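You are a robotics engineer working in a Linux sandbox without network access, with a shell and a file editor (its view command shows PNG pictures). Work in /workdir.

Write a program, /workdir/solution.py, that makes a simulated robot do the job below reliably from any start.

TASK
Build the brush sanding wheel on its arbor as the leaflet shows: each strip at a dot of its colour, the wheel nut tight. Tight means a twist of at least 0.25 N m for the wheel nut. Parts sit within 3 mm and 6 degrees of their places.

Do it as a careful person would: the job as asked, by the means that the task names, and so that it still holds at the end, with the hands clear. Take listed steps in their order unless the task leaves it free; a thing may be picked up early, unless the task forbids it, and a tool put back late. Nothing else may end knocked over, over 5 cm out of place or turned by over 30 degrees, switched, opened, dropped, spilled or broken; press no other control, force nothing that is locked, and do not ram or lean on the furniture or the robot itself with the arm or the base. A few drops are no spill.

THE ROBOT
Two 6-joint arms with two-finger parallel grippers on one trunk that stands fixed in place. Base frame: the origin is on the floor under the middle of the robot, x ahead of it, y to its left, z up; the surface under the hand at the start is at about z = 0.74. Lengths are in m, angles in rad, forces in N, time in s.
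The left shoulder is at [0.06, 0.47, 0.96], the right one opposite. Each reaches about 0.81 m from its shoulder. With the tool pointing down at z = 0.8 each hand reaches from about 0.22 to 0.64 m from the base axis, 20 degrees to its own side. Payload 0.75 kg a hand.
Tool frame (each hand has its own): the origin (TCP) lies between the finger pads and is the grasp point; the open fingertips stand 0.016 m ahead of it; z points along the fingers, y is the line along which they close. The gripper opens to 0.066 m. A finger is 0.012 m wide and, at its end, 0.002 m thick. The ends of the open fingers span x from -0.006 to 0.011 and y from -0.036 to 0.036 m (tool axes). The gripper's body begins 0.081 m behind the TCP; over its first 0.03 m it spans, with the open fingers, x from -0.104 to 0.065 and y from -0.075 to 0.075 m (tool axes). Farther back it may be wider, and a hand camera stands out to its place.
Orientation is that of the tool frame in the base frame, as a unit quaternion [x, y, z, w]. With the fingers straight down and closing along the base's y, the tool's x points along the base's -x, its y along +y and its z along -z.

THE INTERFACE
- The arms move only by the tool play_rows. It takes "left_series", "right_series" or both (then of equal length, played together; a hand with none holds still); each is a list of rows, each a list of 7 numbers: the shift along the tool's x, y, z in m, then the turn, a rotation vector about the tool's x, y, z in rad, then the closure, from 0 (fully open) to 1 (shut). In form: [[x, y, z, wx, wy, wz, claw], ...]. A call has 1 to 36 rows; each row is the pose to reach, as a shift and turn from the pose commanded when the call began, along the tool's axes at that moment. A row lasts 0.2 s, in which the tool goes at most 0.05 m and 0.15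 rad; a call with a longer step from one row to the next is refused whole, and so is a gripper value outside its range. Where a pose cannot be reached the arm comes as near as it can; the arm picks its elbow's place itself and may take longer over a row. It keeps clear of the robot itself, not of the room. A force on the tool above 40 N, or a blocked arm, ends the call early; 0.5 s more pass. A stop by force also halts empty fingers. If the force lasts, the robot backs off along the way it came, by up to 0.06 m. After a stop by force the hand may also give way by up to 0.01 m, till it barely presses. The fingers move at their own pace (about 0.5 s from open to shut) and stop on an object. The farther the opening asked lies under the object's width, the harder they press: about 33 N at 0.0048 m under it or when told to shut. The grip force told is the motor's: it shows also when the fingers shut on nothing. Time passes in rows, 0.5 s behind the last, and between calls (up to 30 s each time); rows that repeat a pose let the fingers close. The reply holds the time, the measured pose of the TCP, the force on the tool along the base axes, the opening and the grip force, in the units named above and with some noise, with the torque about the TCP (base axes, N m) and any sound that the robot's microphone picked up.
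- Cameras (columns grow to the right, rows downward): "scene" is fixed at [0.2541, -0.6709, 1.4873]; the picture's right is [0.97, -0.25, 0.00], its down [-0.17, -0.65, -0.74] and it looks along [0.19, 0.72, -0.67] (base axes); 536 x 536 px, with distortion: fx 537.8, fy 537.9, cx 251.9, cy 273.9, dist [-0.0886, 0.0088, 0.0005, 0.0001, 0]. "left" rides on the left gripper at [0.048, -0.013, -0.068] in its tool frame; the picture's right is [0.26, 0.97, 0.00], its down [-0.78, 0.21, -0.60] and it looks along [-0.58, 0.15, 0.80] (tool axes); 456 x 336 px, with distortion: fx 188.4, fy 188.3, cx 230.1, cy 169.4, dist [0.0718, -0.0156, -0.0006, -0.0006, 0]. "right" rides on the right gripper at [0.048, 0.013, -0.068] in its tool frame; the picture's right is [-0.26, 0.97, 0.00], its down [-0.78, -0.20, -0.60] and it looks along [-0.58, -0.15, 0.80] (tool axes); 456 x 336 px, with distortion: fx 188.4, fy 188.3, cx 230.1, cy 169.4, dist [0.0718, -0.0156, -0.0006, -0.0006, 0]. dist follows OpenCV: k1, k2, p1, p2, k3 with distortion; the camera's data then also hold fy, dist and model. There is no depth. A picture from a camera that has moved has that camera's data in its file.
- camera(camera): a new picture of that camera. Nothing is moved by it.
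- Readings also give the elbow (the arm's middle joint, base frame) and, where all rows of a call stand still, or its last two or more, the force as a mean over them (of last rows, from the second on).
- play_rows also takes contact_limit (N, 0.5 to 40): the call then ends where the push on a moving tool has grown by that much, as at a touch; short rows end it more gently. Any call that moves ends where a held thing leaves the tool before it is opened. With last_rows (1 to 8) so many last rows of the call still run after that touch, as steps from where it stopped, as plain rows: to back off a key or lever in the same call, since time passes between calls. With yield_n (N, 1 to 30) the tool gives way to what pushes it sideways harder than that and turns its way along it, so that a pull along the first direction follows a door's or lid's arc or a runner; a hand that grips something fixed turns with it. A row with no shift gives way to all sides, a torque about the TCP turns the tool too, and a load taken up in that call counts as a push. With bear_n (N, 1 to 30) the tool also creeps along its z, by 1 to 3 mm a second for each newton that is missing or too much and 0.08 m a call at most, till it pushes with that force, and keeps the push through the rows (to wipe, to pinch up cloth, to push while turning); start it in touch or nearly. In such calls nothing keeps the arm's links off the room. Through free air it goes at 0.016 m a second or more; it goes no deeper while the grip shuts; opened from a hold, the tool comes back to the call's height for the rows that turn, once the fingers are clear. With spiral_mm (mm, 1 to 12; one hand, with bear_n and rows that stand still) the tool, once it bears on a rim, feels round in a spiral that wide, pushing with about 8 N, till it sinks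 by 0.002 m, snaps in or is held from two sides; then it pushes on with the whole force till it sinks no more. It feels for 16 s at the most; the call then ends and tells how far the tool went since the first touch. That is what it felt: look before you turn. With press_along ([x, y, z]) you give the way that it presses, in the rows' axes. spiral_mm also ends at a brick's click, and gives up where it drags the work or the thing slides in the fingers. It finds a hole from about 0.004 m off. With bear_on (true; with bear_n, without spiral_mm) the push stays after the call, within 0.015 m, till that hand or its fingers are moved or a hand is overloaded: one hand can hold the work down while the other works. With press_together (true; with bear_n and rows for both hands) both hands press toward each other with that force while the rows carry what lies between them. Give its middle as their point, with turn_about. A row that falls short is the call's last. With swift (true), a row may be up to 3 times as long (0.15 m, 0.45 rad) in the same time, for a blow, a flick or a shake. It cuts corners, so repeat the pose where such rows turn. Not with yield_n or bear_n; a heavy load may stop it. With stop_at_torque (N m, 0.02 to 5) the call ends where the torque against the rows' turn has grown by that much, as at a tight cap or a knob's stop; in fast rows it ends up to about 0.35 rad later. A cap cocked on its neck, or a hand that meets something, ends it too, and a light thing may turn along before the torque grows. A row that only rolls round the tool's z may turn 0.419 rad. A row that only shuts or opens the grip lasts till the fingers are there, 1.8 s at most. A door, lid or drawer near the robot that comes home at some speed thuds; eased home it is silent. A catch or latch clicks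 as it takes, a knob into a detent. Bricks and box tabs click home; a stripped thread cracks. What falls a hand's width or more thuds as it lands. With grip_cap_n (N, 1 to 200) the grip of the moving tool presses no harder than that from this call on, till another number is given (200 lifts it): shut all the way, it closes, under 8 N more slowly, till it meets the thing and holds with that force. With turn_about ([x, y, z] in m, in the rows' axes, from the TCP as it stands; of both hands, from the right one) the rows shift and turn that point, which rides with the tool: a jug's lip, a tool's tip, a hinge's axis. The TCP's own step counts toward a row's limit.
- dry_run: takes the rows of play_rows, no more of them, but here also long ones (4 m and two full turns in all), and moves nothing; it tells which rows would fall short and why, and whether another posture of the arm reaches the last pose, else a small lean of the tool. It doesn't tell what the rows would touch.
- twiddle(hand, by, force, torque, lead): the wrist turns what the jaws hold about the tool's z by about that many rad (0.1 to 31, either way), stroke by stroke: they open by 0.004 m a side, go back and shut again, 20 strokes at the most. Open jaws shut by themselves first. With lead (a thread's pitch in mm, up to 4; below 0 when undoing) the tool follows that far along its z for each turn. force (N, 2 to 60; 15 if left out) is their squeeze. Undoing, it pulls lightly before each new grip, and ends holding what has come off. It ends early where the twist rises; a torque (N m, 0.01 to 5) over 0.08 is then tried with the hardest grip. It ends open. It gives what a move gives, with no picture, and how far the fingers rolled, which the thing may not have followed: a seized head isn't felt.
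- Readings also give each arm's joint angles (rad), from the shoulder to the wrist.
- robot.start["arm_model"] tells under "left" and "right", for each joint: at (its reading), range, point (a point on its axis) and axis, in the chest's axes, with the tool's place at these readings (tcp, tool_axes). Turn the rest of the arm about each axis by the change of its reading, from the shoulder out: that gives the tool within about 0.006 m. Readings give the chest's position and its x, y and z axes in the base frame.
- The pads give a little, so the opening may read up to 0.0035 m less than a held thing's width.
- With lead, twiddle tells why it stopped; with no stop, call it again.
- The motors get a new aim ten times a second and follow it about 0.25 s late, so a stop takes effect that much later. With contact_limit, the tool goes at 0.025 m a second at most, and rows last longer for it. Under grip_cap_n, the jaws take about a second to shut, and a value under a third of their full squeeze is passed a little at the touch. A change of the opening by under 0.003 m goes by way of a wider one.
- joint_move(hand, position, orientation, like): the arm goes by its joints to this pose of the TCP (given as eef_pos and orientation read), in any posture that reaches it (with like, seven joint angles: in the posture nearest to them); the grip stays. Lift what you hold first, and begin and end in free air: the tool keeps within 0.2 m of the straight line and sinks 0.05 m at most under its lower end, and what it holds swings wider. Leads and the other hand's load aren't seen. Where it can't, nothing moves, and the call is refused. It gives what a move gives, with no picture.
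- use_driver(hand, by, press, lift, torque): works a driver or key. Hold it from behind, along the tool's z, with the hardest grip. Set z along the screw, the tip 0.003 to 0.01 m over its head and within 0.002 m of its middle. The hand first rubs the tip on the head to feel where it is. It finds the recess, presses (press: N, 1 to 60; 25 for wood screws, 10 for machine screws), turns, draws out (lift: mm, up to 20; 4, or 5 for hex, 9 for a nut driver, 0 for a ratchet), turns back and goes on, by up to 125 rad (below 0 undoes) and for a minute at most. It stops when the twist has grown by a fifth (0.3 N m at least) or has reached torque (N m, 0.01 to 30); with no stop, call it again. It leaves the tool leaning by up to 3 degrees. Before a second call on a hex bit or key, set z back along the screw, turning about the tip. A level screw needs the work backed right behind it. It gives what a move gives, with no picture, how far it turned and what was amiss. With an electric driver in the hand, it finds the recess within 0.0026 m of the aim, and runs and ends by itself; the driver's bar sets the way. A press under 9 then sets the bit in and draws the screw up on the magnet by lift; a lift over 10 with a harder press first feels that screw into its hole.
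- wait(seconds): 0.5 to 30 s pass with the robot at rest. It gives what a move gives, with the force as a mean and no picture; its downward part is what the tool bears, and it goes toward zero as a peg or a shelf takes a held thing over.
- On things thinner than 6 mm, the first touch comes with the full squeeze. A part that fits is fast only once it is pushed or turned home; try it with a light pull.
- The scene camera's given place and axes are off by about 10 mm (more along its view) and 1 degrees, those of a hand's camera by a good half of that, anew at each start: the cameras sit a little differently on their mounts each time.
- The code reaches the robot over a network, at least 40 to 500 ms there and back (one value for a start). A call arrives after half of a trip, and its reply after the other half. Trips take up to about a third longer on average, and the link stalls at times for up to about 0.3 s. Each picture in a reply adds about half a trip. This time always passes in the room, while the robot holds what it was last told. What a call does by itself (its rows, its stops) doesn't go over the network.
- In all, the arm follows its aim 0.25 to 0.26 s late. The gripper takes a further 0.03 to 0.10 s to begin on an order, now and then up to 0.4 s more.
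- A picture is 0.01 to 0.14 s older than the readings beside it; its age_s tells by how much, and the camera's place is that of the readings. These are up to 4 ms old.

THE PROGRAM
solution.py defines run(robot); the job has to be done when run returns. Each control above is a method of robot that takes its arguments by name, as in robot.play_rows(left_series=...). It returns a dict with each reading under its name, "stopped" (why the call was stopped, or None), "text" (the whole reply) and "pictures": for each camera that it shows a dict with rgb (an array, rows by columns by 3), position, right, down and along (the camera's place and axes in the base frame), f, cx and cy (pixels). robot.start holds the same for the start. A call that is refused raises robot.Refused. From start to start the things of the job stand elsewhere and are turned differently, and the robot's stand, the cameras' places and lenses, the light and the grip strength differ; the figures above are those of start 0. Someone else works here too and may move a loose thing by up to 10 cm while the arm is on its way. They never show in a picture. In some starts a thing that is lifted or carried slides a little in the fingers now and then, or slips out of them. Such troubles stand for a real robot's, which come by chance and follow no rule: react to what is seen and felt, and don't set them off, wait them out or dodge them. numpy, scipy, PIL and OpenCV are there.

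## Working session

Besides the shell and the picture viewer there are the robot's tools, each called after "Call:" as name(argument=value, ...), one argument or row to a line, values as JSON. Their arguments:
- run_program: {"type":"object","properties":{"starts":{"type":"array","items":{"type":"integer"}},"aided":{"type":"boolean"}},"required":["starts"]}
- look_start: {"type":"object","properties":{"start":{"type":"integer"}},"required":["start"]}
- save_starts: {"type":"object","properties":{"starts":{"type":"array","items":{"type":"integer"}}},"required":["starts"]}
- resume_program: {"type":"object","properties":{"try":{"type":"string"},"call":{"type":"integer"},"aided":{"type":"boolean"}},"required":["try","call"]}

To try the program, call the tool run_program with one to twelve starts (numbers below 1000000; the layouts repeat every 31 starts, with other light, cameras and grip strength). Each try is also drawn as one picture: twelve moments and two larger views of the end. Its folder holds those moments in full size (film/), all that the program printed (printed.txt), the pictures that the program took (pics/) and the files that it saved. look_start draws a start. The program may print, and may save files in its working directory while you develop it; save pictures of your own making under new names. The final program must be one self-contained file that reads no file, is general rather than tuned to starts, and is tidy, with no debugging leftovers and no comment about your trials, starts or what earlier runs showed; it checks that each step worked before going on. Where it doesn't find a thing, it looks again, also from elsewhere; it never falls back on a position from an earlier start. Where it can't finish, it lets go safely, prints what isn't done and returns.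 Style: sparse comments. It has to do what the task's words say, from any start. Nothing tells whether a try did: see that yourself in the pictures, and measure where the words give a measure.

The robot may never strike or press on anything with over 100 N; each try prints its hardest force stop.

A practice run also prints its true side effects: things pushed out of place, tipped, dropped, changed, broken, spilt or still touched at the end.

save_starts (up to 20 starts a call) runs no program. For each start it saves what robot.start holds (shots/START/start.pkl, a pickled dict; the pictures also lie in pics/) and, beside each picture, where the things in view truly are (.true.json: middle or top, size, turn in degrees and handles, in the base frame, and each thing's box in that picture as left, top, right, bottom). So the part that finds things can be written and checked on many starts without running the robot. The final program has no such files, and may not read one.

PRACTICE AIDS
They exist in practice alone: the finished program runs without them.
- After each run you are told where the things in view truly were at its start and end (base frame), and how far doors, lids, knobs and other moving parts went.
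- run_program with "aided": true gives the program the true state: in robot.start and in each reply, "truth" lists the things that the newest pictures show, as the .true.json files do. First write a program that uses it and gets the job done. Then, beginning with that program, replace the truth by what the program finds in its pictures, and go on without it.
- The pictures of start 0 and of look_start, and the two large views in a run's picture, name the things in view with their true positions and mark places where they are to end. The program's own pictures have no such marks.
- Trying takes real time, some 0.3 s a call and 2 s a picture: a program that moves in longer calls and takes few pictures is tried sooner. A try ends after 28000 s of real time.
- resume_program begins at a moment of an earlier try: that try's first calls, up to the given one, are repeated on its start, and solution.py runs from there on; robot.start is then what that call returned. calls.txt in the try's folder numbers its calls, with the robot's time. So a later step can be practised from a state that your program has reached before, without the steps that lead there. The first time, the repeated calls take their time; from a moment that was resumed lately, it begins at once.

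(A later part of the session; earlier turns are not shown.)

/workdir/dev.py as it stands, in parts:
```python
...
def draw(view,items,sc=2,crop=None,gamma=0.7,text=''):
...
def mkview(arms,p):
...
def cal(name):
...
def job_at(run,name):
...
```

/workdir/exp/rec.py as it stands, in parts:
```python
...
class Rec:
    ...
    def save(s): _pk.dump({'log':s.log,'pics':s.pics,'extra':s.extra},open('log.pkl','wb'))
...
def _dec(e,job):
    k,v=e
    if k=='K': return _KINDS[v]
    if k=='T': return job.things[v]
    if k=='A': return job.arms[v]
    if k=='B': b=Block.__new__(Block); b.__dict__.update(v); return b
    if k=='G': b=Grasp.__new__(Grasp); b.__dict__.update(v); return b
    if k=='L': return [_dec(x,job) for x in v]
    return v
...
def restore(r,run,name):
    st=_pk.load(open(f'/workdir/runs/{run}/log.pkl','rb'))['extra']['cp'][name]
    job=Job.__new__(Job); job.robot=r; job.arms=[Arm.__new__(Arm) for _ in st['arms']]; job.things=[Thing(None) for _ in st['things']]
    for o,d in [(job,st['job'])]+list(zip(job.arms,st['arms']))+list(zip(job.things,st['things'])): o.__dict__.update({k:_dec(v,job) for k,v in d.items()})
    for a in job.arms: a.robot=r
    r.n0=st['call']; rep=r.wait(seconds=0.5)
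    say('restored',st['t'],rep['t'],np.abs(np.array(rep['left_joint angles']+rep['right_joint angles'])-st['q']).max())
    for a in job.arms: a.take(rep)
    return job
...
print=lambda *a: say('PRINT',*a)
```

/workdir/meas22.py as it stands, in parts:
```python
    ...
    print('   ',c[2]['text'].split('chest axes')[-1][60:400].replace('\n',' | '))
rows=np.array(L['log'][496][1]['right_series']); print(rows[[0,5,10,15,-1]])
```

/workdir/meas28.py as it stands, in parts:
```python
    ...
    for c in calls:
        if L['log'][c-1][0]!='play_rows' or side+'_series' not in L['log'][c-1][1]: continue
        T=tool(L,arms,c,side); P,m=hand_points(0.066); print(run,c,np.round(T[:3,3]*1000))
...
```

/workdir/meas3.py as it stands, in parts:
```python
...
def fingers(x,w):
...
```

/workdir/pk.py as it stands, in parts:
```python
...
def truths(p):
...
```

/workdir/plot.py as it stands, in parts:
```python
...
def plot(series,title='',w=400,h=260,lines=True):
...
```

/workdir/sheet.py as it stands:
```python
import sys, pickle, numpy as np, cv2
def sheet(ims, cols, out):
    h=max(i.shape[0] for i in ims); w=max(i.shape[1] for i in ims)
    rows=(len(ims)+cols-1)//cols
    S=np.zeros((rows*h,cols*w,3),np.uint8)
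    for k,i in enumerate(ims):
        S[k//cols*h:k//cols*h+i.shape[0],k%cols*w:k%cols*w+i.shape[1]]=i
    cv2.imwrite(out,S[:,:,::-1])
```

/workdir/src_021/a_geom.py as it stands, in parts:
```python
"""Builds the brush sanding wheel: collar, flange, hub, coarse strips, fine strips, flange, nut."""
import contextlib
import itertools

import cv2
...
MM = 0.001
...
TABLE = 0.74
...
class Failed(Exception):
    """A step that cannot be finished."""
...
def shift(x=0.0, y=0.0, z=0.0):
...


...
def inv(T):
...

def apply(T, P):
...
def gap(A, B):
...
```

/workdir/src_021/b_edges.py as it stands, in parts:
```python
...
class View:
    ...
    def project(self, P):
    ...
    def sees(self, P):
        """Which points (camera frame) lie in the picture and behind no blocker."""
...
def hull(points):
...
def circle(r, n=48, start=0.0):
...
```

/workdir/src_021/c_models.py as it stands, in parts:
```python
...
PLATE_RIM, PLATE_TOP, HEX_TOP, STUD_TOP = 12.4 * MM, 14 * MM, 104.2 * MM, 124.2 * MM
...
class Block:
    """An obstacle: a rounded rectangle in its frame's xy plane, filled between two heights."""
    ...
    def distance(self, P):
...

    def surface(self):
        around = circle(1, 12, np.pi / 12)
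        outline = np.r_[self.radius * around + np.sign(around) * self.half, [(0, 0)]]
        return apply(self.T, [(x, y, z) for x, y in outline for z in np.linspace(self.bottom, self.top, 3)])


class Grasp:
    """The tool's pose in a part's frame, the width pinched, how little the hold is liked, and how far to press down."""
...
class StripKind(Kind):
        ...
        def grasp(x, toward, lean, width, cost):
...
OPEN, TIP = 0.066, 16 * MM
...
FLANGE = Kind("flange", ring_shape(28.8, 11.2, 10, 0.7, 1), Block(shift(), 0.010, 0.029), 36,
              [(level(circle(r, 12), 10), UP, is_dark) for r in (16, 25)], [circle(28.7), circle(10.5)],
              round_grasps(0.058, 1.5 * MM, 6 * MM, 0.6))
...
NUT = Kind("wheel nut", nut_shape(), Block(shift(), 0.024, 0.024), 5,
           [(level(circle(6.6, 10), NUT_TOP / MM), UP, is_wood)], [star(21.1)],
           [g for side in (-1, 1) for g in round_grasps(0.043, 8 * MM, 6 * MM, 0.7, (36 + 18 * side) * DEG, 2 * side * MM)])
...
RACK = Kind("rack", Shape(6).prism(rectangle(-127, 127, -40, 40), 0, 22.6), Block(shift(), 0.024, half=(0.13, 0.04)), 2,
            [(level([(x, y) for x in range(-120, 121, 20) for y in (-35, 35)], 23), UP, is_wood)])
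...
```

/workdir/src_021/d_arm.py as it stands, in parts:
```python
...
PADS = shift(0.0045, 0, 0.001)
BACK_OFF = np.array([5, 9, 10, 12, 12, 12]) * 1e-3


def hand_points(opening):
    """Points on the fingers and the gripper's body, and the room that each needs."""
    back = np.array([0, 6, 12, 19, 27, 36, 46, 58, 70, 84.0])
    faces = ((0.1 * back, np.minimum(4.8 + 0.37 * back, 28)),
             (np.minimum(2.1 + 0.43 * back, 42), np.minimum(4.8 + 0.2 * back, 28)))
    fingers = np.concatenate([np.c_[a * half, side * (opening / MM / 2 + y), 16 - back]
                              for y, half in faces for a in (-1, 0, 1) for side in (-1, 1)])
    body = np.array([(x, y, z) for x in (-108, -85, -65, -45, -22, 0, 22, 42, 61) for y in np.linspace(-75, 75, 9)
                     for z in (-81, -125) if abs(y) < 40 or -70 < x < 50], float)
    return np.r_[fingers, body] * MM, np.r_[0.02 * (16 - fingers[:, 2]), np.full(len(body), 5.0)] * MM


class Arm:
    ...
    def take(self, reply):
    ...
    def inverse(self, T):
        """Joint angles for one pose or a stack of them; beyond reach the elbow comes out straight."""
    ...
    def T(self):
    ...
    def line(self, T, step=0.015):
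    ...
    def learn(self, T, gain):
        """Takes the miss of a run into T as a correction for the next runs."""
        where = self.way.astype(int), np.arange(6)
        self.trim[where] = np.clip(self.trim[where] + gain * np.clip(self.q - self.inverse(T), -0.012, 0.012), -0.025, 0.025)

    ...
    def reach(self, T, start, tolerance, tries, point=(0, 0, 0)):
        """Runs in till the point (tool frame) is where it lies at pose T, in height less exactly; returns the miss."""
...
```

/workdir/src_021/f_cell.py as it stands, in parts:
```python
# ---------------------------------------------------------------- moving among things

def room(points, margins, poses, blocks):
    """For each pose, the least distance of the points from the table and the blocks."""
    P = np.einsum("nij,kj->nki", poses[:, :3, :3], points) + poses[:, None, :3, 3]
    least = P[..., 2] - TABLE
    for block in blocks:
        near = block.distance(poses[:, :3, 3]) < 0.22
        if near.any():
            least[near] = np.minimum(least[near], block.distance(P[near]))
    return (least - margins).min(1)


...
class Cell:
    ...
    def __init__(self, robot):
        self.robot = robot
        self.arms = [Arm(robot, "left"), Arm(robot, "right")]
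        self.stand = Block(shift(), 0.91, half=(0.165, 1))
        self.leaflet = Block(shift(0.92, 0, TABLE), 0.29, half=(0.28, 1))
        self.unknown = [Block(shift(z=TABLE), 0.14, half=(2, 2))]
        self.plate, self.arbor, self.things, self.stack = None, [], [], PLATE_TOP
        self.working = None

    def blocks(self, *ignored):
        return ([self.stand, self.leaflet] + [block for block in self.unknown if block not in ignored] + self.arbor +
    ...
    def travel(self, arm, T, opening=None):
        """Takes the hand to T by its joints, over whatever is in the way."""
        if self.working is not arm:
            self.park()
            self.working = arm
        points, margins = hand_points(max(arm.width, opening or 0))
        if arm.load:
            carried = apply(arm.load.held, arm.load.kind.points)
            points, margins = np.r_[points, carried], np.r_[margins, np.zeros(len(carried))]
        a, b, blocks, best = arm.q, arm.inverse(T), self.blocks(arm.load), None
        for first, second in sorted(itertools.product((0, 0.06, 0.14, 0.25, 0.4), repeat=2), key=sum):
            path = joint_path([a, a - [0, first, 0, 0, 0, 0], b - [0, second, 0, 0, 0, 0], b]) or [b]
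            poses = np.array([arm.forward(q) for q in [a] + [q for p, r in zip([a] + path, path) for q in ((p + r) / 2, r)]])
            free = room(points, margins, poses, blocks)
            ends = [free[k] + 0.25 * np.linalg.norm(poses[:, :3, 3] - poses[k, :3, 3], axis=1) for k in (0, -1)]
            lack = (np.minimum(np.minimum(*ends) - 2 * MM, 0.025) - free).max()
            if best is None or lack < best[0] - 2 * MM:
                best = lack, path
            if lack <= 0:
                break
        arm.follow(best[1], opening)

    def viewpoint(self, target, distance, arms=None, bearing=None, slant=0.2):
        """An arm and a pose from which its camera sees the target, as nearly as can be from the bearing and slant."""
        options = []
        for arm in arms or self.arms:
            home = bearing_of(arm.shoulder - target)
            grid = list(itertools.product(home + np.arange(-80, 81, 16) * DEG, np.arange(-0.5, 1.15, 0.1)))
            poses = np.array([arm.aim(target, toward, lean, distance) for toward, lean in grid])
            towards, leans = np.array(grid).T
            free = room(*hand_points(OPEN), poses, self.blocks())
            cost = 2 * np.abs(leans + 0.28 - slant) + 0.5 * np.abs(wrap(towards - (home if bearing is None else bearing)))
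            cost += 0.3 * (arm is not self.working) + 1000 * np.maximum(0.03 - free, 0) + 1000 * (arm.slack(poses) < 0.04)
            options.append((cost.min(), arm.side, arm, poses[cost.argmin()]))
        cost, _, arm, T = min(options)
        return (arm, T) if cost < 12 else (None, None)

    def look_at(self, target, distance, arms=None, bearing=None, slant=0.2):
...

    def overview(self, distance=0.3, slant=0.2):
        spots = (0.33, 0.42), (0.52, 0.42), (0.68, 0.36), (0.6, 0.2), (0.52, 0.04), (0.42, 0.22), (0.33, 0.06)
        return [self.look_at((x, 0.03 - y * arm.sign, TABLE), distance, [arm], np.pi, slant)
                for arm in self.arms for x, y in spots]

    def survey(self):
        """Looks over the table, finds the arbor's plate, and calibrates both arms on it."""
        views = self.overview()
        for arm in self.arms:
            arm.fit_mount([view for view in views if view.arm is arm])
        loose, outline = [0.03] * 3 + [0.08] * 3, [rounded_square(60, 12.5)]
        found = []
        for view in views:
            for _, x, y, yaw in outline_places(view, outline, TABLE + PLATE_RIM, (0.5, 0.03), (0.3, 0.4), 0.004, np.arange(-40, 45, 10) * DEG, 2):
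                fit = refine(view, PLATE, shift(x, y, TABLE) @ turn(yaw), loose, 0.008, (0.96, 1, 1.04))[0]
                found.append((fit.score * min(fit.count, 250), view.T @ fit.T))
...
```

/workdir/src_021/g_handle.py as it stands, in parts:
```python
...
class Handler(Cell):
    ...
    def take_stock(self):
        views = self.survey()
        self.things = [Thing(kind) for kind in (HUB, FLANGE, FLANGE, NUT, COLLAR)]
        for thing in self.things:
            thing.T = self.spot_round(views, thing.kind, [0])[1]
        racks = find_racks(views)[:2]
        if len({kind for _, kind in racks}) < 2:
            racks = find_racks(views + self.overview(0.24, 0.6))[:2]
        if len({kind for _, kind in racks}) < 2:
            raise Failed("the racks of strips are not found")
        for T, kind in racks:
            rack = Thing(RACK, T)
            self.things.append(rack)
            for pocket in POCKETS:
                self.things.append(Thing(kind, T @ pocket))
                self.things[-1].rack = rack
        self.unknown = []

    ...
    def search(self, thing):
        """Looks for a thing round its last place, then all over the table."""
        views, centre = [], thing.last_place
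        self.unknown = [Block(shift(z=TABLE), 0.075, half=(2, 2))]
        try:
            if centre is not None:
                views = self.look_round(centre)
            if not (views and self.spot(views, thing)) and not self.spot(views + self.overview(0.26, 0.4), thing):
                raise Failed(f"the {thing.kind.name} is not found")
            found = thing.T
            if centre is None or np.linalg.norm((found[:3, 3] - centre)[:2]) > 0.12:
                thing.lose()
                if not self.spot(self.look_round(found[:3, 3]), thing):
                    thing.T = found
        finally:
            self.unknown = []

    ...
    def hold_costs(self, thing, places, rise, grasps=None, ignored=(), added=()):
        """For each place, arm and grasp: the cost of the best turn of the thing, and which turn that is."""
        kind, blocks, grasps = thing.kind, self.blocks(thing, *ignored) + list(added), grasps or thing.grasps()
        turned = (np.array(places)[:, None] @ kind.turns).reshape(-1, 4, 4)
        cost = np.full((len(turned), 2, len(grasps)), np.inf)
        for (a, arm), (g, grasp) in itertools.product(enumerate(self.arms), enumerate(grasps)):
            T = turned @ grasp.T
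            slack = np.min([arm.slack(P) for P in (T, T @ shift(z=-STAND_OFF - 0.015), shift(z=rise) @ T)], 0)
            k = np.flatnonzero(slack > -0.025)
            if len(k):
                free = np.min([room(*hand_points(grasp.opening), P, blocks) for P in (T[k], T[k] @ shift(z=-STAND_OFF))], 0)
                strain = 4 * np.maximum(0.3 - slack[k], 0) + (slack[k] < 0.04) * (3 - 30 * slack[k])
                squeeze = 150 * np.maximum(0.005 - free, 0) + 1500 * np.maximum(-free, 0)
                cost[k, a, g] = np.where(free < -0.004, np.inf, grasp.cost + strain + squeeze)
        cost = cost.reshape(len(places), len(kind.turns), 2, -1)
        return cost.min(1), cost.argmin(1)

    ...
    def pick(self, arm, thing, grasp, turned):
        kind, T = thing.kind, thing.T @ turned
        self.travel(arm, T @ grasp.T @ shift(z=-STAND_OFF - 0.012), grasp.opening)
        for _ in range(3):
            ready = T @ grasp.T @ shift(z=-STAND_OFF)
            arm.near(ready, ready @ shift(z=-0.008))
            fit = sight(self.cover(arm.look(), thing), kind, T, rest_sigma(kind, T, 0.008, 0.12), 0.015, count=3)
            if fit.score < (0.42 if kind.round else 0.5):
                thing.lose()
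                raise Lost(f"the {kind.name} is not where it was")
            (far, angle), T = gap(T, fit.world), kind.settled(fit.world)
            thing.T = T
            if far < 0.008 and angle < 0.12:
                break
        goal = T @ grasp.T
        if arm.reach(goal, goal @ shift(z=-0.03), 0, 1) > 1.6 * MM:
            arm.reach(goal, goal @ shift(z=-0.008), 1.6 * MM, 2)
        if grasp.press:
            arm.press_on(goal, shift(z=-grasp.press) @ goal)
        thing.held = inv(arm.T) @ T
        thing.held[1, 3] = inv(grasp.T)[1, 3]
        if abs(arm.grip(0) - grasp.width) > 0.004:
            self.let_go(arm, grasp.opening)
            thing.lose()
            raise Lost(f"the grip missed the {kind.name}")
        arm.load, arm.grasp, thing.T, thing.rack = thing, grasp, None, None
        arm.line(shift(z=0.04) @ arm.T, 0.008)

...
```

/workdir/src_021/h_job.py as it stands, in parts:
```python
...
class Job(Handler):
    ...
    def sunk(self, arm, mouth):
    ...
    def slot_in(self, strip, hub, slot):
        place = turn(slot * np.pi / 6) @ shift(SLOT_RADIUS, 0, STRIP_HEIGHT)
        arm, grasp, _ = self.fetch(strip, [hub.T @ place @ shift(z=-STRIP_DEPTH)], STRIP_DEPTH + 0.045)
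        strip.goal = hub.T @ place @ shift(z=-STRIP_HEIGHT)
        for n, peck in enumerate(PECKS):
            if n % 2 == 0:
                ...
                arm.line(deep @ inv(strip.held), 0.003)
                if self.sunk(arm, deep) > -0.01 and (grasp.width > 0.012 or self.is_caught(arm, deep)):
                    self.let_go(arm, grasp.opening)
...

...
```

```bash
cd /workdir && sed -n 432,565p runs/021_start25/out.txt | grep -v ">sunk\|>check_hold" | cut -c1-150
```

```text
   = -0.001363
 >slot_state fine strip hub @413 t1166
  see#87 wheel 0.93 228 [ 0.   0.1 -0.2 -0.2  3.2 30.4]
  = (True False)
== checkpoint f13 call 414 t 1165.9
>attempt fine strip . . @414 t1166
 >slot_in fine strip hub 2 @414 t1166
  >route fine strip . 0.07 @414 t1166
   = (2.321 right g(-90,30) [0.0 0.0 0.0 0] [348.2 92.6 740.0 -30] None)
  >pick right fine strip g(-90,30) [0.0 0.0 0.0 0] @414 t1166
   see#88 fine strip 0.75 227 [ -2.5   0.3  -1.4   6.4  10.  -34.4]
   miss [-0.1  0.7  1.2]
  >set_down right [348.2 92.6 740.0 -30] 0.066 @421 t1195
    held#89 21 best 0.20 [0. 0. 0. 0. 0. 0.]
    ! Lost the fine strip sits askew in the hand
   ! Lost the fine strip sits askew in the hand
  ! Lost the fine strip sits askew in the hand
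PRINT Trying again: the fine strip sits askew in the hand.
 >put_aside right @424 t1202
  >lift_out right @424 t1202
   = True
  >set_down right [348.2 92.6 740.0 -30] 0.066 @425 t1210
   miss [0.6 0.  0. ]
 >slot_in fine strip hub 2 @432 t1226
  >route fine strip . 0.07 @432 t1226
   = (0.2548 left g(89,30) [0.0 0.0 0.0 0] [531.1 49.0 815.1 59] 0)
  >pick left fine strip g(89,30) [0.0 0.0 0.0 0] @432 t1226
   see#90 fine strip 0.02 305 [ 3.7  4.9 -0.1  0.4  3.6 80.3]
   ! Lost the fine strip is not where it was
  ! Lost the fine strip is not where it was
PRINT Trying again: the fine strip is not where it was.
 >slot_in fine strip hub 2 @436 t1240
  >search fine strip @436 t1240
   >spot . fine strip @443 t1261
    spotted 3 (array([385.4, 101.8, 741.5]), 'up', array([-0., 10.,  0.]), 'x', array([-2.9, -9.6, -0. ]))
    = True
  >route fine strip . 0.07 @443 t1261
   = (8.393 left g(89,70) [0.0 0.0 0.0 0] [370.0 54.8 740.0 90] None)
  >pick left fine strip g(89,70) [0.0 0.0 0.0 0] @443 t1261
   see#94 fine strip 0.93 320 [ 1.3  2.  -0.4 -5.4 -0.5 -2.4]
   miss [ 2.2 -1.7  3.4]
   miss [ 0.8 -1.   1.7]
  >set_down left [370.0 54.8 740.0 90] 0.066 @452 t1302
    held#95 3 best 0.91 [-0.2 -0.1 -0.9  1.4  5.5 -4.3]
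   miss [ 1.7 -0.3  2. ]
  >route fine strip . 0.07 @461 t1327
   = (0.2548 left g(89,30) [0.0 0.0 0.0 0] [531.1 49.0 815.1 59] 0)
  >pick left fine strip g(89,30) [0.0 0.0 0.0 0] @461 t1327
   see#96 fine strip 0.92 312 [ -0.4   0.4  -0.5   5.6  25.9 -12.4]
   miss [-0.3 -1.7 -0.2]
   miss [-0.6 -1.3  0. ]
   held#97 3 best 0.91 [-1.1  1.   1.1  4.2 26.   3.1]
  see#97 wheel 0.92 231 [ 0.   0.9 -0.9 -0.7  3.2 29.8]
   held#98 3 best 0.90 [ 0.  -0.1 -0.  -1.1 -0.2  0.4]
  see#98 wheel 0.96 95 [ 0.2 -0.2 -0.   1.   1.   0.3]
  >enter left [531.0 50.0 839.2 61] 0.0007 @475 t1361
   miss [ 0.5  1.3 -2. ]
   miss [ 0.3  1.  -1.5]
   miss [-0.2  0.3 -1.4]
    = 0.008653
    = 0.008653
   = True
   = -0.0008899
 >slot_state fine strip hub @482 t1386
  see#99 wheel 0.96 205 [ 0.3  0.5 -0.7 -3.1  3.4 28.4]
  = (True False)
== checkpoint f14 call 483 t 1385.9
>attempt fine strip . . @483 t1386
 >slot_in fine strip hub 0 @483 t1386
  >route fine strip . 0.07 @483 t1386
   = (4.572 right g(-90,30) [0.0 0.0 0.0 0] [348.2 92.6 740.0 -30] None)
  >pick right fine strip g(-90,30) [0.0 0.0 0.0 0] @483 t1386
   see#100 fine strip 0.03 233 [  0.8 -12.4  -2.    7.2  -1.6  24.8]
   ! Lost the fine strip is not where it was
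  ! Lost the fine strip is not where it was
PRINT Trying again: the fine strip is not where it was.
 >slot_in fine strip hub 0 @487 t1405
  >search fine strip @487 t1405
   >spot . fine strip @493 t1418
    spotted 3 (array([ 485.8, -153.6,  776.3]), 'up', array([-1.8,  1.3,  9.8]), 'x', array([ 0.6, -9.8, -1.8]))
    = True
  >route fine strip . 0.07 @493 t1418
   = (5.293 right g(89,25) [0.0 0.0 0.0 0] [383.5 -64.3 740.0 75] None)
  >pick right fine strip g(89,25) [0.0 0.0 0.0 0] @493 t1418
   see#104 fine strip 0.39 220 [   3.1    7.7    0.4   33.6  -13.3 -161. ]
   ! Lost the fine strip is not where it was
  ! Lost the fine strip is not where it was
PRINT Trying again: the fine strip is not where it was.
 >slot_in fine strip hub 0 @496 t1433
  >search fine strip @496 t1433
   >spot . fine strip @502 t1448
    spotted 3 (array([ 486. , -155.9,  775.2]), 'up', array([-1.1,  1.3,  9.8]), 'x', array([ 0.7, -9.9, -1.1]))
    = True
  >route fine strip . 0.07 @502 t1448
   = (5.216 right g(89,25) [0.0 0.0 0.0 0] [383.5 -64.3 740.0 75] None)
  >pick right fine strip g(89,25) [0.0 0.0 0.0 0] @502 t1448
   see#108 fine strip 0.84 212 [  4.8   3.5   0.7 -10.8 -74.3 -78.3]
   >regain @506 t1466
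   ! Stopped the right arm stopped in row 5 (right hand): the force on the tool passed its limit at 40 N (the readings are from after the stop); the c
  ! Stopped the right arm stopped in row 5 (right hand): the force on the tool passed its limit at 40 N (the readings are from after the stop); the co
PRINT Trying again: the right arm stopped in row 5 (right hand): the force on the tool passed its limit at 40 N (the readings are from after the stop)
 >slot_in fine strip hub 0 @507 t1467
  >search fine strip @507 t1467
   >spot . fine strip @513 t1482
    spotted 3 (array([ 485.3, -159.2,  775.4]), 'up', array([-0., -0., 10.]), 'x', array([  0.3, -10. ,  -0. ]))
    = True
  >route fine strip . 0.07 @513 t1482
   = (4.572 right g(-90,30) [0.0 0.0 0.0 0] [348.2 92.6 740.0 -30] None)
  >pick right fine strip g(-90,30) [0.0 0.0 0.0 0] @513 t1482
   see#112 fine strip 0.76 213 [ -0.3  -1.1   0.7   4.5  10.3 -25.7]
   miss [0.1 0.6 1.5]
  >set_down right [348.2 92.6 740.0 -30] 0.066 @519 t1506
    held#113 3 best 0.93 [ -0.7   7.5   3.2 150.8  19.7  11.9]
   miss [-2.  -3.3 -4.7]
   miss [-0.4  0.3 -0.8]
  >route fine strip . 0.07 @528 t1531
   = (2.506 left g(89,50) [0.0 0.0 0.0 0] [541.9 29.8 815.1 -1] 0)
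  >pick left fine strip g(89,50) [0.0 0.0 0.0 0] @528 t1531
   see#114 fine strip 0.92 304 [ 0.6 -2.  -0.7 -2.  18.5 24.5]
   miss [ 0.2  1.2 -1. ]
   held#115 3 best 0.83 [ -1.    1.5   0.6  -3.3  22.7 -20.6]
  see#115 wheel 0.91 172 [ 0.9 -0.7 -1.8 -0.6 -0.3 30.8]
   held#116 3 best 0.86 [  0.    0.2  -0.2  10.3  -2.2 -17.6]
  see#116 wheel 0.26 28 [-0.  -0.2  0.5 -0.2  0.1  0.5]
```

```bash
cd /workdir && sed -n 60,90p dev.py && cat > meas29.py <<'E'
from pk import *
import matplotlib; matplotlib.use('Agg'); import matplotlib.pyplot as plt
pts=[]
for d in sorted(glob.glob('runs/019*')+glob.glob('runs/02[01]*')):
    run=d.split('/')[-1]; L,arms=cal(run); cps=sorted(L['extra']['cp'].values(),key=lambda c:c['call'])
    for a,b in zip(cps,cps[1:]):
        Ts=[x['T'][1] for x,y in zip(a['things'],b['things']) if 'strip' in x['kind'][1] and x['T'][1] is not None and y['T'][1] is not None and np.allclose(x['T'][1],y['T'][1])]
        if not Ts: continue
        P=np.concatenate([apply(T,[(x,0,0.06) for x in np.linspace(-0.002,0.052,12)]) for T in Ts])
        for i in range(a['call'],b['call']):
            n,kw,rep,tag=L['log'][i]
            if n!='play_rows': continue
            arm=arms['right_series' in kw]; arm.take(rep); Q=apply(inv(arm.T),P)*1000; Q[:,1]*=arm.sign
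            Q=Q[(Q[:,0]>10)&(Q[:,0]<90)&(Q[:,2]<-40)&(Q[:,2]>-200)&(abs(Q[:,1])<80)]
            pts+=[(*q,int(run[:3]),int(run.split('start')[1]),i+1) for q in Q]
pts=np.array(pts); np.save('ridge.npy',pts)
bad=(pts[:,3]==21)&np.isin(pts[:,4],(23,25))&(pts[:,5]<135)
f,ax=plt.subplots(1,4,figsize=(14,5))
for x,(lo,hi) in zip(ax,((-80,-40),(-40,-10),(-10,36),(36,80))):
    k=(pts[:,1]>lo)&(pts[:,1]<=hi); x.plot(pts[k&~bad,0],pts[k&~bad,2],'b.',ms=1.5); x.plot(pts[k&bad,0],pts[k&bad,2],'r.',ms=3); x.set_title(f'y {lo}..{hi}'); x.grid(); x.set_xlim(10,90); x.set_ylim(-200,-40)
plt.tight_layout(); plt.savefig('v/a.png',dpi=80)
E
python3 meas29.py
```

```text
    for a,o,m in zip(arms,L['extra']['offsets'],L['extra']['mounts']): a.offsets=o; a.mount=m
    return L,arms
def mosaic(views,z=TABLE,cell=0.002):
    best=None
    for v in views:
        rgb,seen,P=ground_map(v,z,(0.52,0.03),(0.33,0.56),cell); d=np.where(seen,np.linalg.norm(P-v.T[:3,3],axis=-1)**2/(v.T[2,3]-z),9)
        if best is None: best=np.full(d.shape,8.); im=np.zeros(rgb.shape)
        m=d<best; best[m]=d[m]; im[m]=rgb[m]
    return im[::-1,::-1].astype(np.uint8).copy()
def job_at(run,name):
    G=dict(globals()); import io
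    src=open('/workdir/exp/rec.py').read(); a=src.index('_KINDS='); b=src.index('def _short')
    exec('import pickle as _pk\nsay=lambda *a:None\n'+src[a:b],G)
    L=log(run); r=_R(); r.start=L['extra']['start']; st=L['extra']['cp'][name]
    r.wait=lambda **k:[c[2] for c in L['log'][:st['call']] if c[0]!='camera'][-1]
    return G['restore'](r,run,name)Traceback (most recent call last):
  File "/workdir/meas29.py", line 2, in <module>
    import matplotlib; matplotlib.use('Agg'); import matplotlib.pyplot as plt
    ^^^^^^^^^^^^^^^^^
ModuleNotFoundError: No module named 'matplotlib'
```

View /workdir/v/a.png

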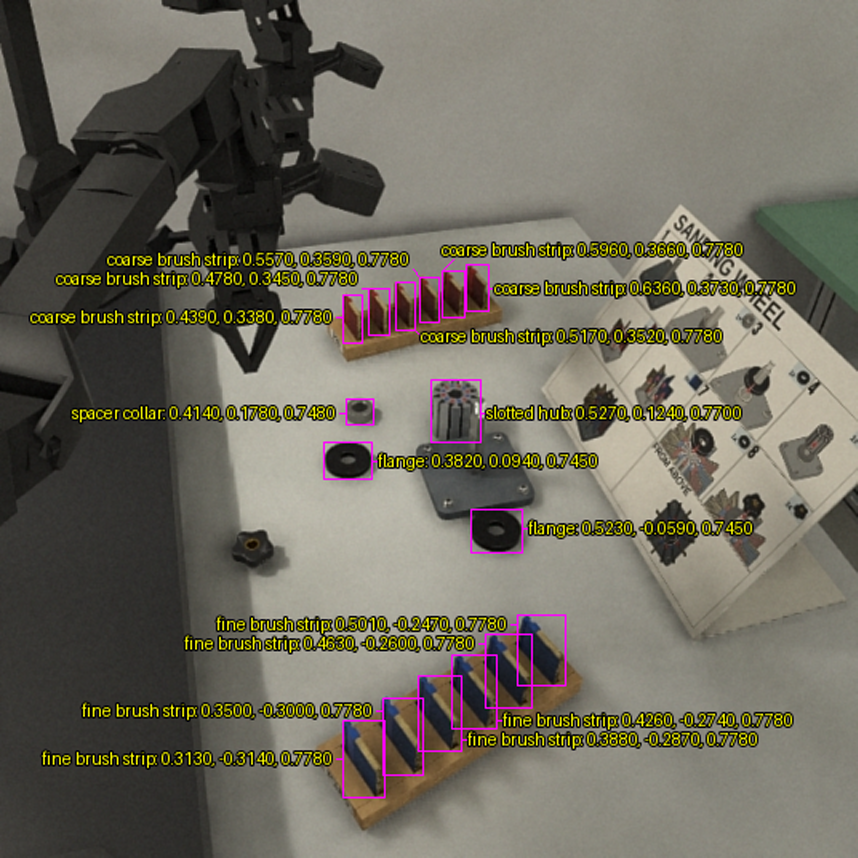

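```bash
cd /workdir && python3 - <<'E'
s=open('meas29.py').read()
s=s.replace("import matplotlib; matplotlib.use('Agg'); import matplotlib.pyplot as plt\n","")
s=s[:s.index("f,ax=")]+'''
ims=[]
for lo,hi in ((-80,-40),(-40,-10),(-10,36),(36,80)):
    im=np.full((480,250,3),255,np.uint8); px=lambda x,z:(int((x-10)*3),int((z+200)*3))
    for x in range(20,90,20): cv2.line(im,px(x,-200),px(x,-40),(220,220,220)); cv2.putText(im,str(x),px(x,-192),0,.35,(0,0,0))
    for z in range(-180,-40,20): cv2.line(im,px(10,z),px(90,z),(220,220,220)); cv2.putText(im,str(z),px(10,z),0,.35,(0,0,0))
    k=(pts[:,1]>lo)&(pts[:,1]<=hi)
    for p,b in zip(pts[k],bad[k]): cv2.circle(im,px(p[0],p[2]),1,(0,0,255) if b else (200,80,0),-1)
    cv2.putText(im,f'y {lo}..{hi}',(5,10),0,.4,(0,0,0)); ims.append(im)
cv2.imwrite('v/a.png',np.hstack(ims))
'''
open('meas29.py','w').write(s)
E
python3 meas29.py
```

```text
(no output)
```

View /workdir/v/a.png

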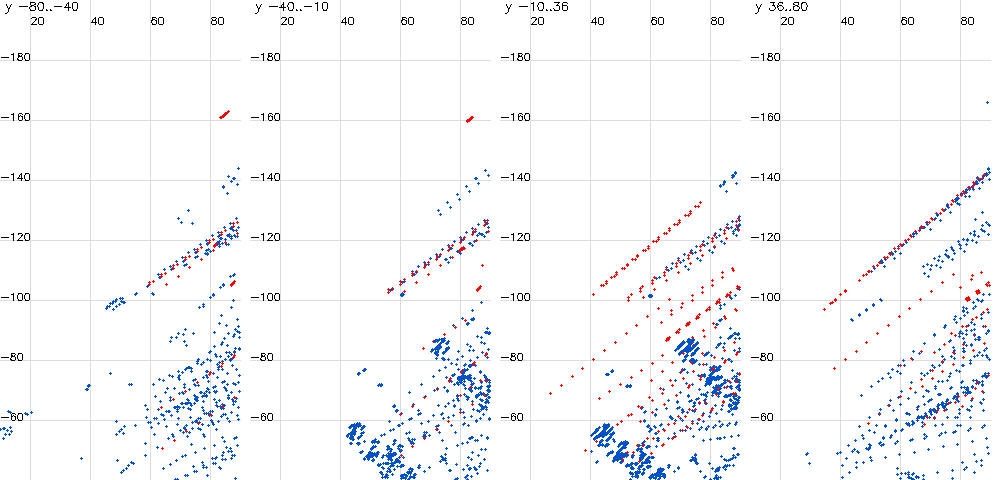

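```bash
cd /workdir && cat > meas30.py <<'E'
from pk import *
L,arms=cal('021_start13'); c=np.array([0.421-0.0025,-0.108,0.769]); ims=[]
for n in range(38,55):
    v=mkview(arms,L['pics'][n]); P=apply(inv(v.T),[c])
    if v.sees(P)[0]:
        u=v.project(P)[0].astype(int); x0=int(np.clip(u[0]-50,0,356)); y0=int(np.clip(u[1]-50,0,236))
        ims.append(draw(v,[],2,(x0,y0,x0+100,y0+100),1,f'{n} d{np.linalg.norm(P):.2f}'))
sheet(ims,5,'v/a.png')
print([t for t in truths(L['pics'][39]) if 'hub' in t['name']])
E
python3 meas30.py; grep -h "miss \[" runs/02[01]*/out.txt | grep -v grip | sed 's/.*\[//;s/\]//' | python3 -c "
import sys,numpy as np
a=np.array([list(map(float,l.split())) for l in sys.stdin]); d=np.linalg.norm(a,axis=1); print(len(d),np.percentile(d,[50,90,99]),np.sort(d)[-25:].round(1))"
```

```text
[{'name': 'slotted hub', 'centre': [0.421, -0.108, 0.769], 'size': [0.058, 0.058, 0.06], 'yaw': -117.0, 'tilt': 90, 'foot_top_z': [0.738, 0.8]}]
2137 [1.62480768 3.63758105 5.70198831] [ 5.6  5.7  5.7  5.7  5.7  5.8  5.9  6.1  6.1  6.4  6.4  6.5  6.7  6.8
  6.8  7.1  7.1  7.7  7.8  8.4  8.5 23.4 24.  24.1 24.4]
```

View /workdir/v/a.png

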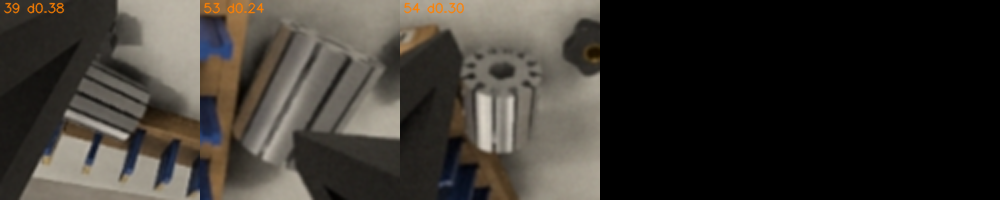

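```bash
cd /workdir && cat > meas31.py <<'E'
from pk import *
L,arms=cal('021_start13'); ims=[]
xs=np.arange(0.2,0.84,0.01); ys=np.arange(-0.55,0.6,0.01)
G=np.stack([*np.meshgrid(xs,ys,indexing='ij'),np.full((len(xs),len(ys)),0.76)],-1).reshape(-1,3)
for rng in (range(0,14),range(41,55),range(38,41)):
    cnt=0
    for n in rng:
        v=mkview(arms,L['pics'][n]); ok=np.ones(len(G),bool)
        for d in circle(0.03,6): ok&=v.sees(apply(inv(v.T),G+[*d,0]))
        r=v.T[:3,3]-G; ok&=r[:,2]>0.6*np.linalg.norm(r,axis=1); cnt=cnt+ok
    im=cv2.applyColorMap((cnt.reshape(len(xs),len(ys))[::-1,::-1].clip(0,5)*51).astype(np.uint8),cv2.COLORMAP_VIRIDIS); ims.append(cv2.resize(im,None,fx=3,fy=3,interpolation=0))
cv2.imwrite('v/a.png',np.hstack(ims))
E
python3 meas31.py
```

```text
(no output)
```

View /workdir/v/a.png

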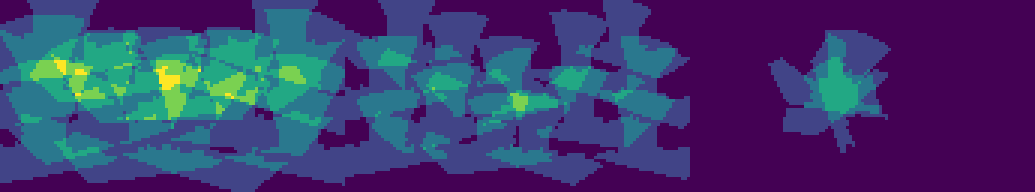

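```bash
cd /workdir && cat > meas32.py <<'E'
from pk import *
L,arms=cal('021_start0'); job=job_at('021_start0','stock'); ims=[]
xs=np.arange(0.2,0.84,0.01); ys=np.arange(-0.55,0.6,0.01)
G=np.stack([*np.meshgrid(xs,ys,indexing='ij'),np.full((len(xs),len(ys)),0.76)],-1).reshape(-1,3)
V={p['cam']:mkview(arms,p) for p in L['pics'][:14]}
job.unknown=[Block(shift(z=TABLE),0.075,half=(2,2))]
def cover(spots,distance,slant,bearing=np.pi):
    cnt=0
    for arm in job.arms:
        for x,y in spots:
            for more in (0,0.04,0.08,0.14,0.2):
                a,T=job.viewpoint(np.array([x,0.03-y*arm.sign,TABLE]),distance+more,[arm],np.pi+arm.sign*(bearing-np.pi),slant)
                if a: break
            else: print('none',x,y); continue
            v=V[arm.side]; v.T=T@inv(arm.mount); ok=np.ones(len(G),bool)
            for d in circle(0.03,6): ok&=v.sees(apply(inv(v.T),G+[*d,0]))
            r=v.T[:3,3]-G; ok&=r[:,2]>0.6*np.linalg.norm(r,axis=1); cnt=cnt+ok
    im=cv2.applyColorMap((cnt.reshape(len(xs),len(ys))[::-1,::-1].clip(0,5)*51).astype(np.uint8),cv2.COLORMAP_VIRIDIS); ims.append(cv2.resize(im,None,fx=3,fy=3,interpolation=0))
old=(0.33, 0.42), (0.52, 0.42), (0.68, 0.36), (0.6, 0.2), (0.52, 0.04), (0.42, 0.22), (0.33, 0.06)
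new=(0.33, 0.42), (0.45, 0.44), (0.57,0.44),(0.72, 0.36), (0.64, 0.18), (0.6, 0.04), (0.53,0.24),(0.47,0.1),(0.41, 0.27), (0.35, 0.08)
cover(old,0.3,0.2); cover(new,0.3,0.2); cover(new,0.28,0.1); cover(new,0.28,0.3,np.pi+0.7); cover(new,0.28,0.3,np.pi-0.7); cover(new,0.26,0.4)
cv2.imwrite('v/a.png',np.vstack([np.hstack(ims[:3]),np.hstack(ims[3:])]))
E
python3 meas32.py
```

```text
(no output)
```

View /workdir/v/a.png

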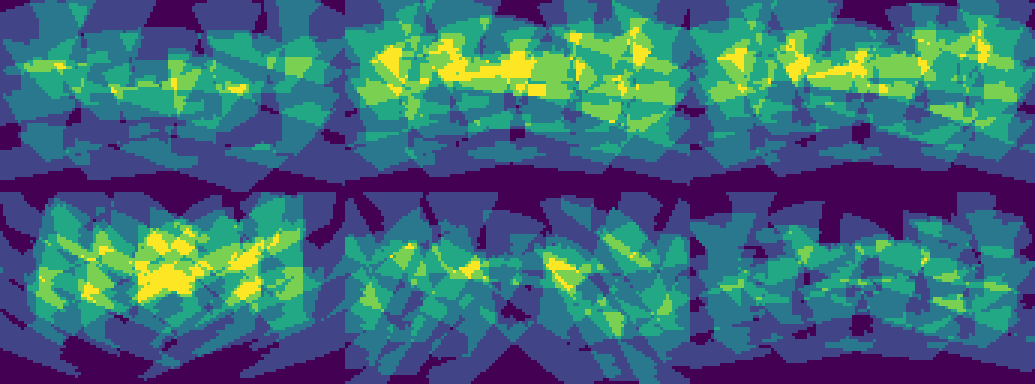

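```bash
cd /workdir && cat > ed1.py <<'E'
import re
def sub(f,a,b,n=1):
    s=open('src/'+f).read(); assert s.count(a)>=1,(f,a); assert n!=1 or s.count(a)==1,(f,a,s.count(a)); open('src/'+f,'w').write(s.replace(a,b))
E
cat > ed2.py <<'E'
from ed1 import *
sub('a_geom.py','import contextlib\nimport itertools','import contextlib\nimport functools\nimport itertools')
# ---- collision model
sub('d_arm.py','''def hand_points(opening):
    """Points on the fingers and the gripper's body, and the room that each needs."""''','''@functools.lru_cache(maxsize=64)
def hand_bulk(opening):
    """Points on the fingers and the gripper's body, the room that each needs, and the same as convex solids."""''')
sub('d_arm.py','''    return np.r_[fingers, body] * MM, np.r_[0.02 * (16 - fingers[:, 2]), np.full(len(body), 5.0)] * MM''',
'''    boxes = (((-113, 66), (-42, 42), (-76, -130)), ((-70, 47), (-80, 80), (-76, -130)), ((30, 66), (-35, 35), (-67, -130)),
             ((-45, 45), (-45, 45), (-130, -240)))
    solids = [fingers[side * fingers[:, 1] > 0] for side in (-1, 1)] + [list(itertools.product(*box)) for box in boxes]
    return (np.r_[fingers, body] * MM, np.r_[0.02 * (16 - fingers[:, 2]), np.full(len(body), 5.0)] * MM,
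            [hull(np.array(corners) * MM) for corners in solids])''')
sub('c_models.py','''    def surface(self):''','''    def ridge(self):
        """Centres and radius of balls along the top of a slim block, which could pass between a hand's points."""
        girth = self.radius + self.half[1]
        xs = np.linspace(-1, 1, 1 + int(self.half[0] / 0.0035)) * max(self.half[0] - girth, 0) if girth < 0.012 else ()
        return [(*apply(self.T, (x, 0, self.top - girth)), girth) for x in xs]

    def surface(self):''')
sub('f_cell.py','''def room(points, margins, poses, blocks):
    """For each pose, the least distance of the points from the table and the blocks."""
    P = np.einsum("nij,kj->nki", poses[:, :3, :3], points) + poses[:, None, :3, 3]
    least = P[..., 2] - TABLE
    for block in blocks:
        near = block.distance(poses[:, :3, 3]) < 0.22
        if near.any():
            least[near] = np.minimum(least[near], block.distance(P[near]))
    return (least - margins).min(1)
''','''def room(opening, poses, blocks, carried=np.zeros((0, 3))):
    """For each pose of a hand, its least distance from the table and the blocks."""
    points, margins, solids = hand_bulk(round(opening, 4))
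    P = np.r_[points, carried] @ poses[:, :3, :3].swapaxes(1, 2) + poses[:, None, :3, 3]
    least, balls = P[..., 2] - TABLE, []
    for block in blocks:
        near = block.distance(poses[:, :3, 3]) < 0.22
        if near.any():
            least[near] = np.minimum(least[near], block.distance(P[near]))
            balls += block.ridge()
    least = (least - np.r_[margins, np.zeros(len(carried))]).min(1)
    if balls:
        balls = np.array(balls)
        B = (balls[:, :3] - poses[:, None, :3, 3]) @ poses[:, :3, :3]
        for planes in solids:
            least = np.minimum(least, ((B @ planes[:, :3].T + planes[:, 3]).max(2) - balls[:, 3]).min(1))
    return least
''')
sub('f_cell.py','''        points, margins = hand_points(max(arm.width, opening or 0))
        if arm.load:
            carried = apply(arm.load.held, arm.load.kind.points)
            points, margins = np.r_[points, carried], np.r_[margins, np.zeros(len(carried))]
''','''        carried = apply(arm.load.held, arm.load.kind.points) if arm.load else np.zeros((0, 3))
''')
sub('f_cell.py','room(points, margins, poses, blocks)','room(max(arm.width, opening or 0), poses, blocks, carried)')
sub('f_cell.py','room(*hand_points(OPEN), poses','room(OPEN, poses')
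sub('g_handle.py','room(*hand_points(grasp.opening), P','room(grasp.opening, P')
sub('h_job.py','room(*hand_points(OPEN), poses','room(OPEN, poses')
# ---- overview
sub('f_cell.py','''    def overview(self, distance=0.3, slant=0.2):
        spots = (0.33, 0.42), (0.52, 0.42), (0.68, 0.36), (0.6, 0.2), (0.52, 0.04), (0.42, 0.22), (0.33, 0.06)
        return [self.look_at((x, 0.03 - y * arm.sign, TABLE), distance, [arm], np.pi, slant)
                for arm in self.arms for x, y in spots]
''','''    def overview(self):
        """Pictures of the whole table, each time from another side."""
        swing = next(self.swings)
        return [self.look_at((x, 0.03 - y * arm.sign, TABLE), 0.3, [arm], np.pi + arm.sign * swing, 0.2 + 0.15 * abs(swing))
                for arm in self.arms for x, y in OVERVIEW]
''')
sub('f_cell.py','''# ---------------------------------------------------------------- moving among things
''','''# ---------------------------------------------------------------- moving among things

OVERVIEW = ((0.31, 0.42), (0.45, 0.44), (0.57, 0.44), (0.72, 0.36), (0.64, 0.18), (0.6, 0.04), (0.53, 0.24), (0.47, 0.1),
            (0.41, 0.27), (0.29, 0.24), (0.33, 0.06))

''')
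sub('f_cell.py','''        self.working = None

    def blocks''','''        self.working, self.barred, self.overviews = None, [], 0

    def blocks''')
sub('f_cell.py','''        swing = next(self.swings)
''','''        swing = (0, 0.3, -0.7, 0.7, -0.3)[self.overviews % 5]
        self.overviews += 1
''')
sub('g_handle.py','self.overview(0.24, 0.6)','self.overview()')
sub('g_handle.py','self.overview(0.26, 0.4)','self.overview()')
# ---- blocked approach
sub('d_arm.py','''        where = self.way.astype(int), np.arange(6)
        self.trim[where] = np.clip(self.trim[where] + gain * np.clip(self.q - self.inverse(T), -0.012, 0.012), -0.025, 0.025)''',
'''        where, miss = (self.way.astype(int), np.arange(6)), np.clip(self.q - self.inverse(T), -0.012, 0.012)
        if gap(self.T, T)[0] < HELD_UP:
            self.trim[where] = np.clip(self.trim[where] + gain * miss, -0.025, 0.025)''')
sub('d_arm.py','''BACK_OFF = np.array([5, 9, 10, 12, 12, 12]) * 1e-3
''','''BACK_OFF = np.array([5, 9, 10, 12, 12, 12]) * 1e-3
HELD_UP = 12 * MM
''')
sub('g_handle.py','''        goal = T @ grasp.T
        if arm.reach(goal, goal @ shift(z=-0.03), 0, 1) > 1.6 * MM:
            arm.reach(goal, goal @ shift(z=-0.008), 1.6 * MM, 2)
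''','''        goal = T @ grasp.T
        self.barred.append(goal)
        miss = arm.reach(goal, goal @ shift(z=-0.03), 0, 1)
        if gap(arm.T, goal)[0] > HELD_UP:
            arm.line(ready, 0.008)
            raise Failed(f"the hand is held up on its way to the {kind.name}")
        if miss > 1.6 * MM:
            arm.reach(goal, goal @ shift(z=-0.008), 1.6 * MM, 2)
''')
sub('g_handle.py','''        arm.load, arm.grasp, thing.T, thing.rack = thing, grasp, None, None
''','''        self.barred.pop()
        arm.load, arm.grasp, thing.T, thing.rack = thing, grasp, None, None
''')
sub('g_handle.py','''                cost[k, a, g] = np.where(free < -0.004, np.inf, grasp.cost + strain + squeeze)
''','''                failures = sum(np.linalg.norm((T[k] - B) @ [0, 0, -0.1, 1], axis=1) < 0.03 for B in self.barred)
                cost[k, a, g] = np.where(free < -0.004, np.inf, grasp.cost + strain + squeeze + 2 * failures)
''')
sub('h_job.py','self.sunk(arm, deep) > -0.01 and','self.sunk(arm, deep) > -0.015 and')
E
python3 ed2.py && python3 - <<'E'
s=open('/workdir/exp/rec.py').read()
s=s.replace("    for o,d in [(job,st['job'])]","    job.barred=[]; job.overviews=1\n    for o,d in [(job,st['job'])]")
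s=s.replace("b=Grasp.__new__(Grasp); b.__dict__","b=Grasp.__new__(Grasp); b.press=0; b.__dict__")
open('/workdir/exp/rec.py','w').write(s)
E
cat > meas33.py <<'E'
from pk import *
seen=set()
for d in sorted(glob.glob('runs/019*')+glob.glob('runs/02[01]*'))[::-1]:
    run=d.split('/')[-1]; s=int(run.split('start')[1])
    if s in seen: continue
    seen.add(s); job=job_at(run,'stock'); wheel=Block(job.plate, HEX_TOP, 0.088, bottom=0.03); t0=time.time(); out=[]
    for t in job.things:
        if t.kind is RACK or t.T is None: continue
        c=job.hold_costs(t,[t.T],0.04)[0].min(); w=job.hold_costs(t,[t.T],0.04,added=[wheel])[0].min() if t.kind in (FLANGE,NUT) else c
        if max(c,w)>2.5: out.append('%s(%.2f,%.2f) %.1f%s'%(t.kind.name[:4],*t.T[:2,3],c,'/%.1f'%w if w>c else ''))
    print(s,'%.1fs'%(time.time()-t0),*out,sep=' | ')
E
python3 meas33.py
```

```text
5 | 2.5s
4 | 2.8s
30 | 2.7s
3 | 2.4s | flan(0.60,0.11) 1.9/6.0
28 | 2.4s | flan(0.63,-0.05) 4.9/inf
25 | 2.4s | flan(0.59,-0.05) inf | flan(0.75,0.33) 3.9
24 | 2.2s
23 | 2.5s | spac(0.62,-0.07) inf
2 | 2.5s | flan(0.76,0.36) 4.2
13 | 2.3s
1 | 2.4s | flan(0.71,0.28) 5.6
0 | 2.9s
29 | 2.4s
27 | 3.2s
26 | 2.6s
22 | 3.0s
21 | 2.8s
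20 | 2.4s | whee(0.44,0.11) 0.0/3.9
19 | 2.6s
18 | 2.9s
14 | 2.9s
9 | 2.6s | flan(0.59,-0.07) 1.6/5.5
8 | 2.0s | flan(0.61,0.08) 3.4/inf
7 | 2.9s
6 | 2.7s
17 | 2.7s
16 | 2.6s
15 | 2.1s
12 | 2.3s
11 | 2.1s | flan(0.62,0.05) 5.9/inf
10 | 2.9s
```

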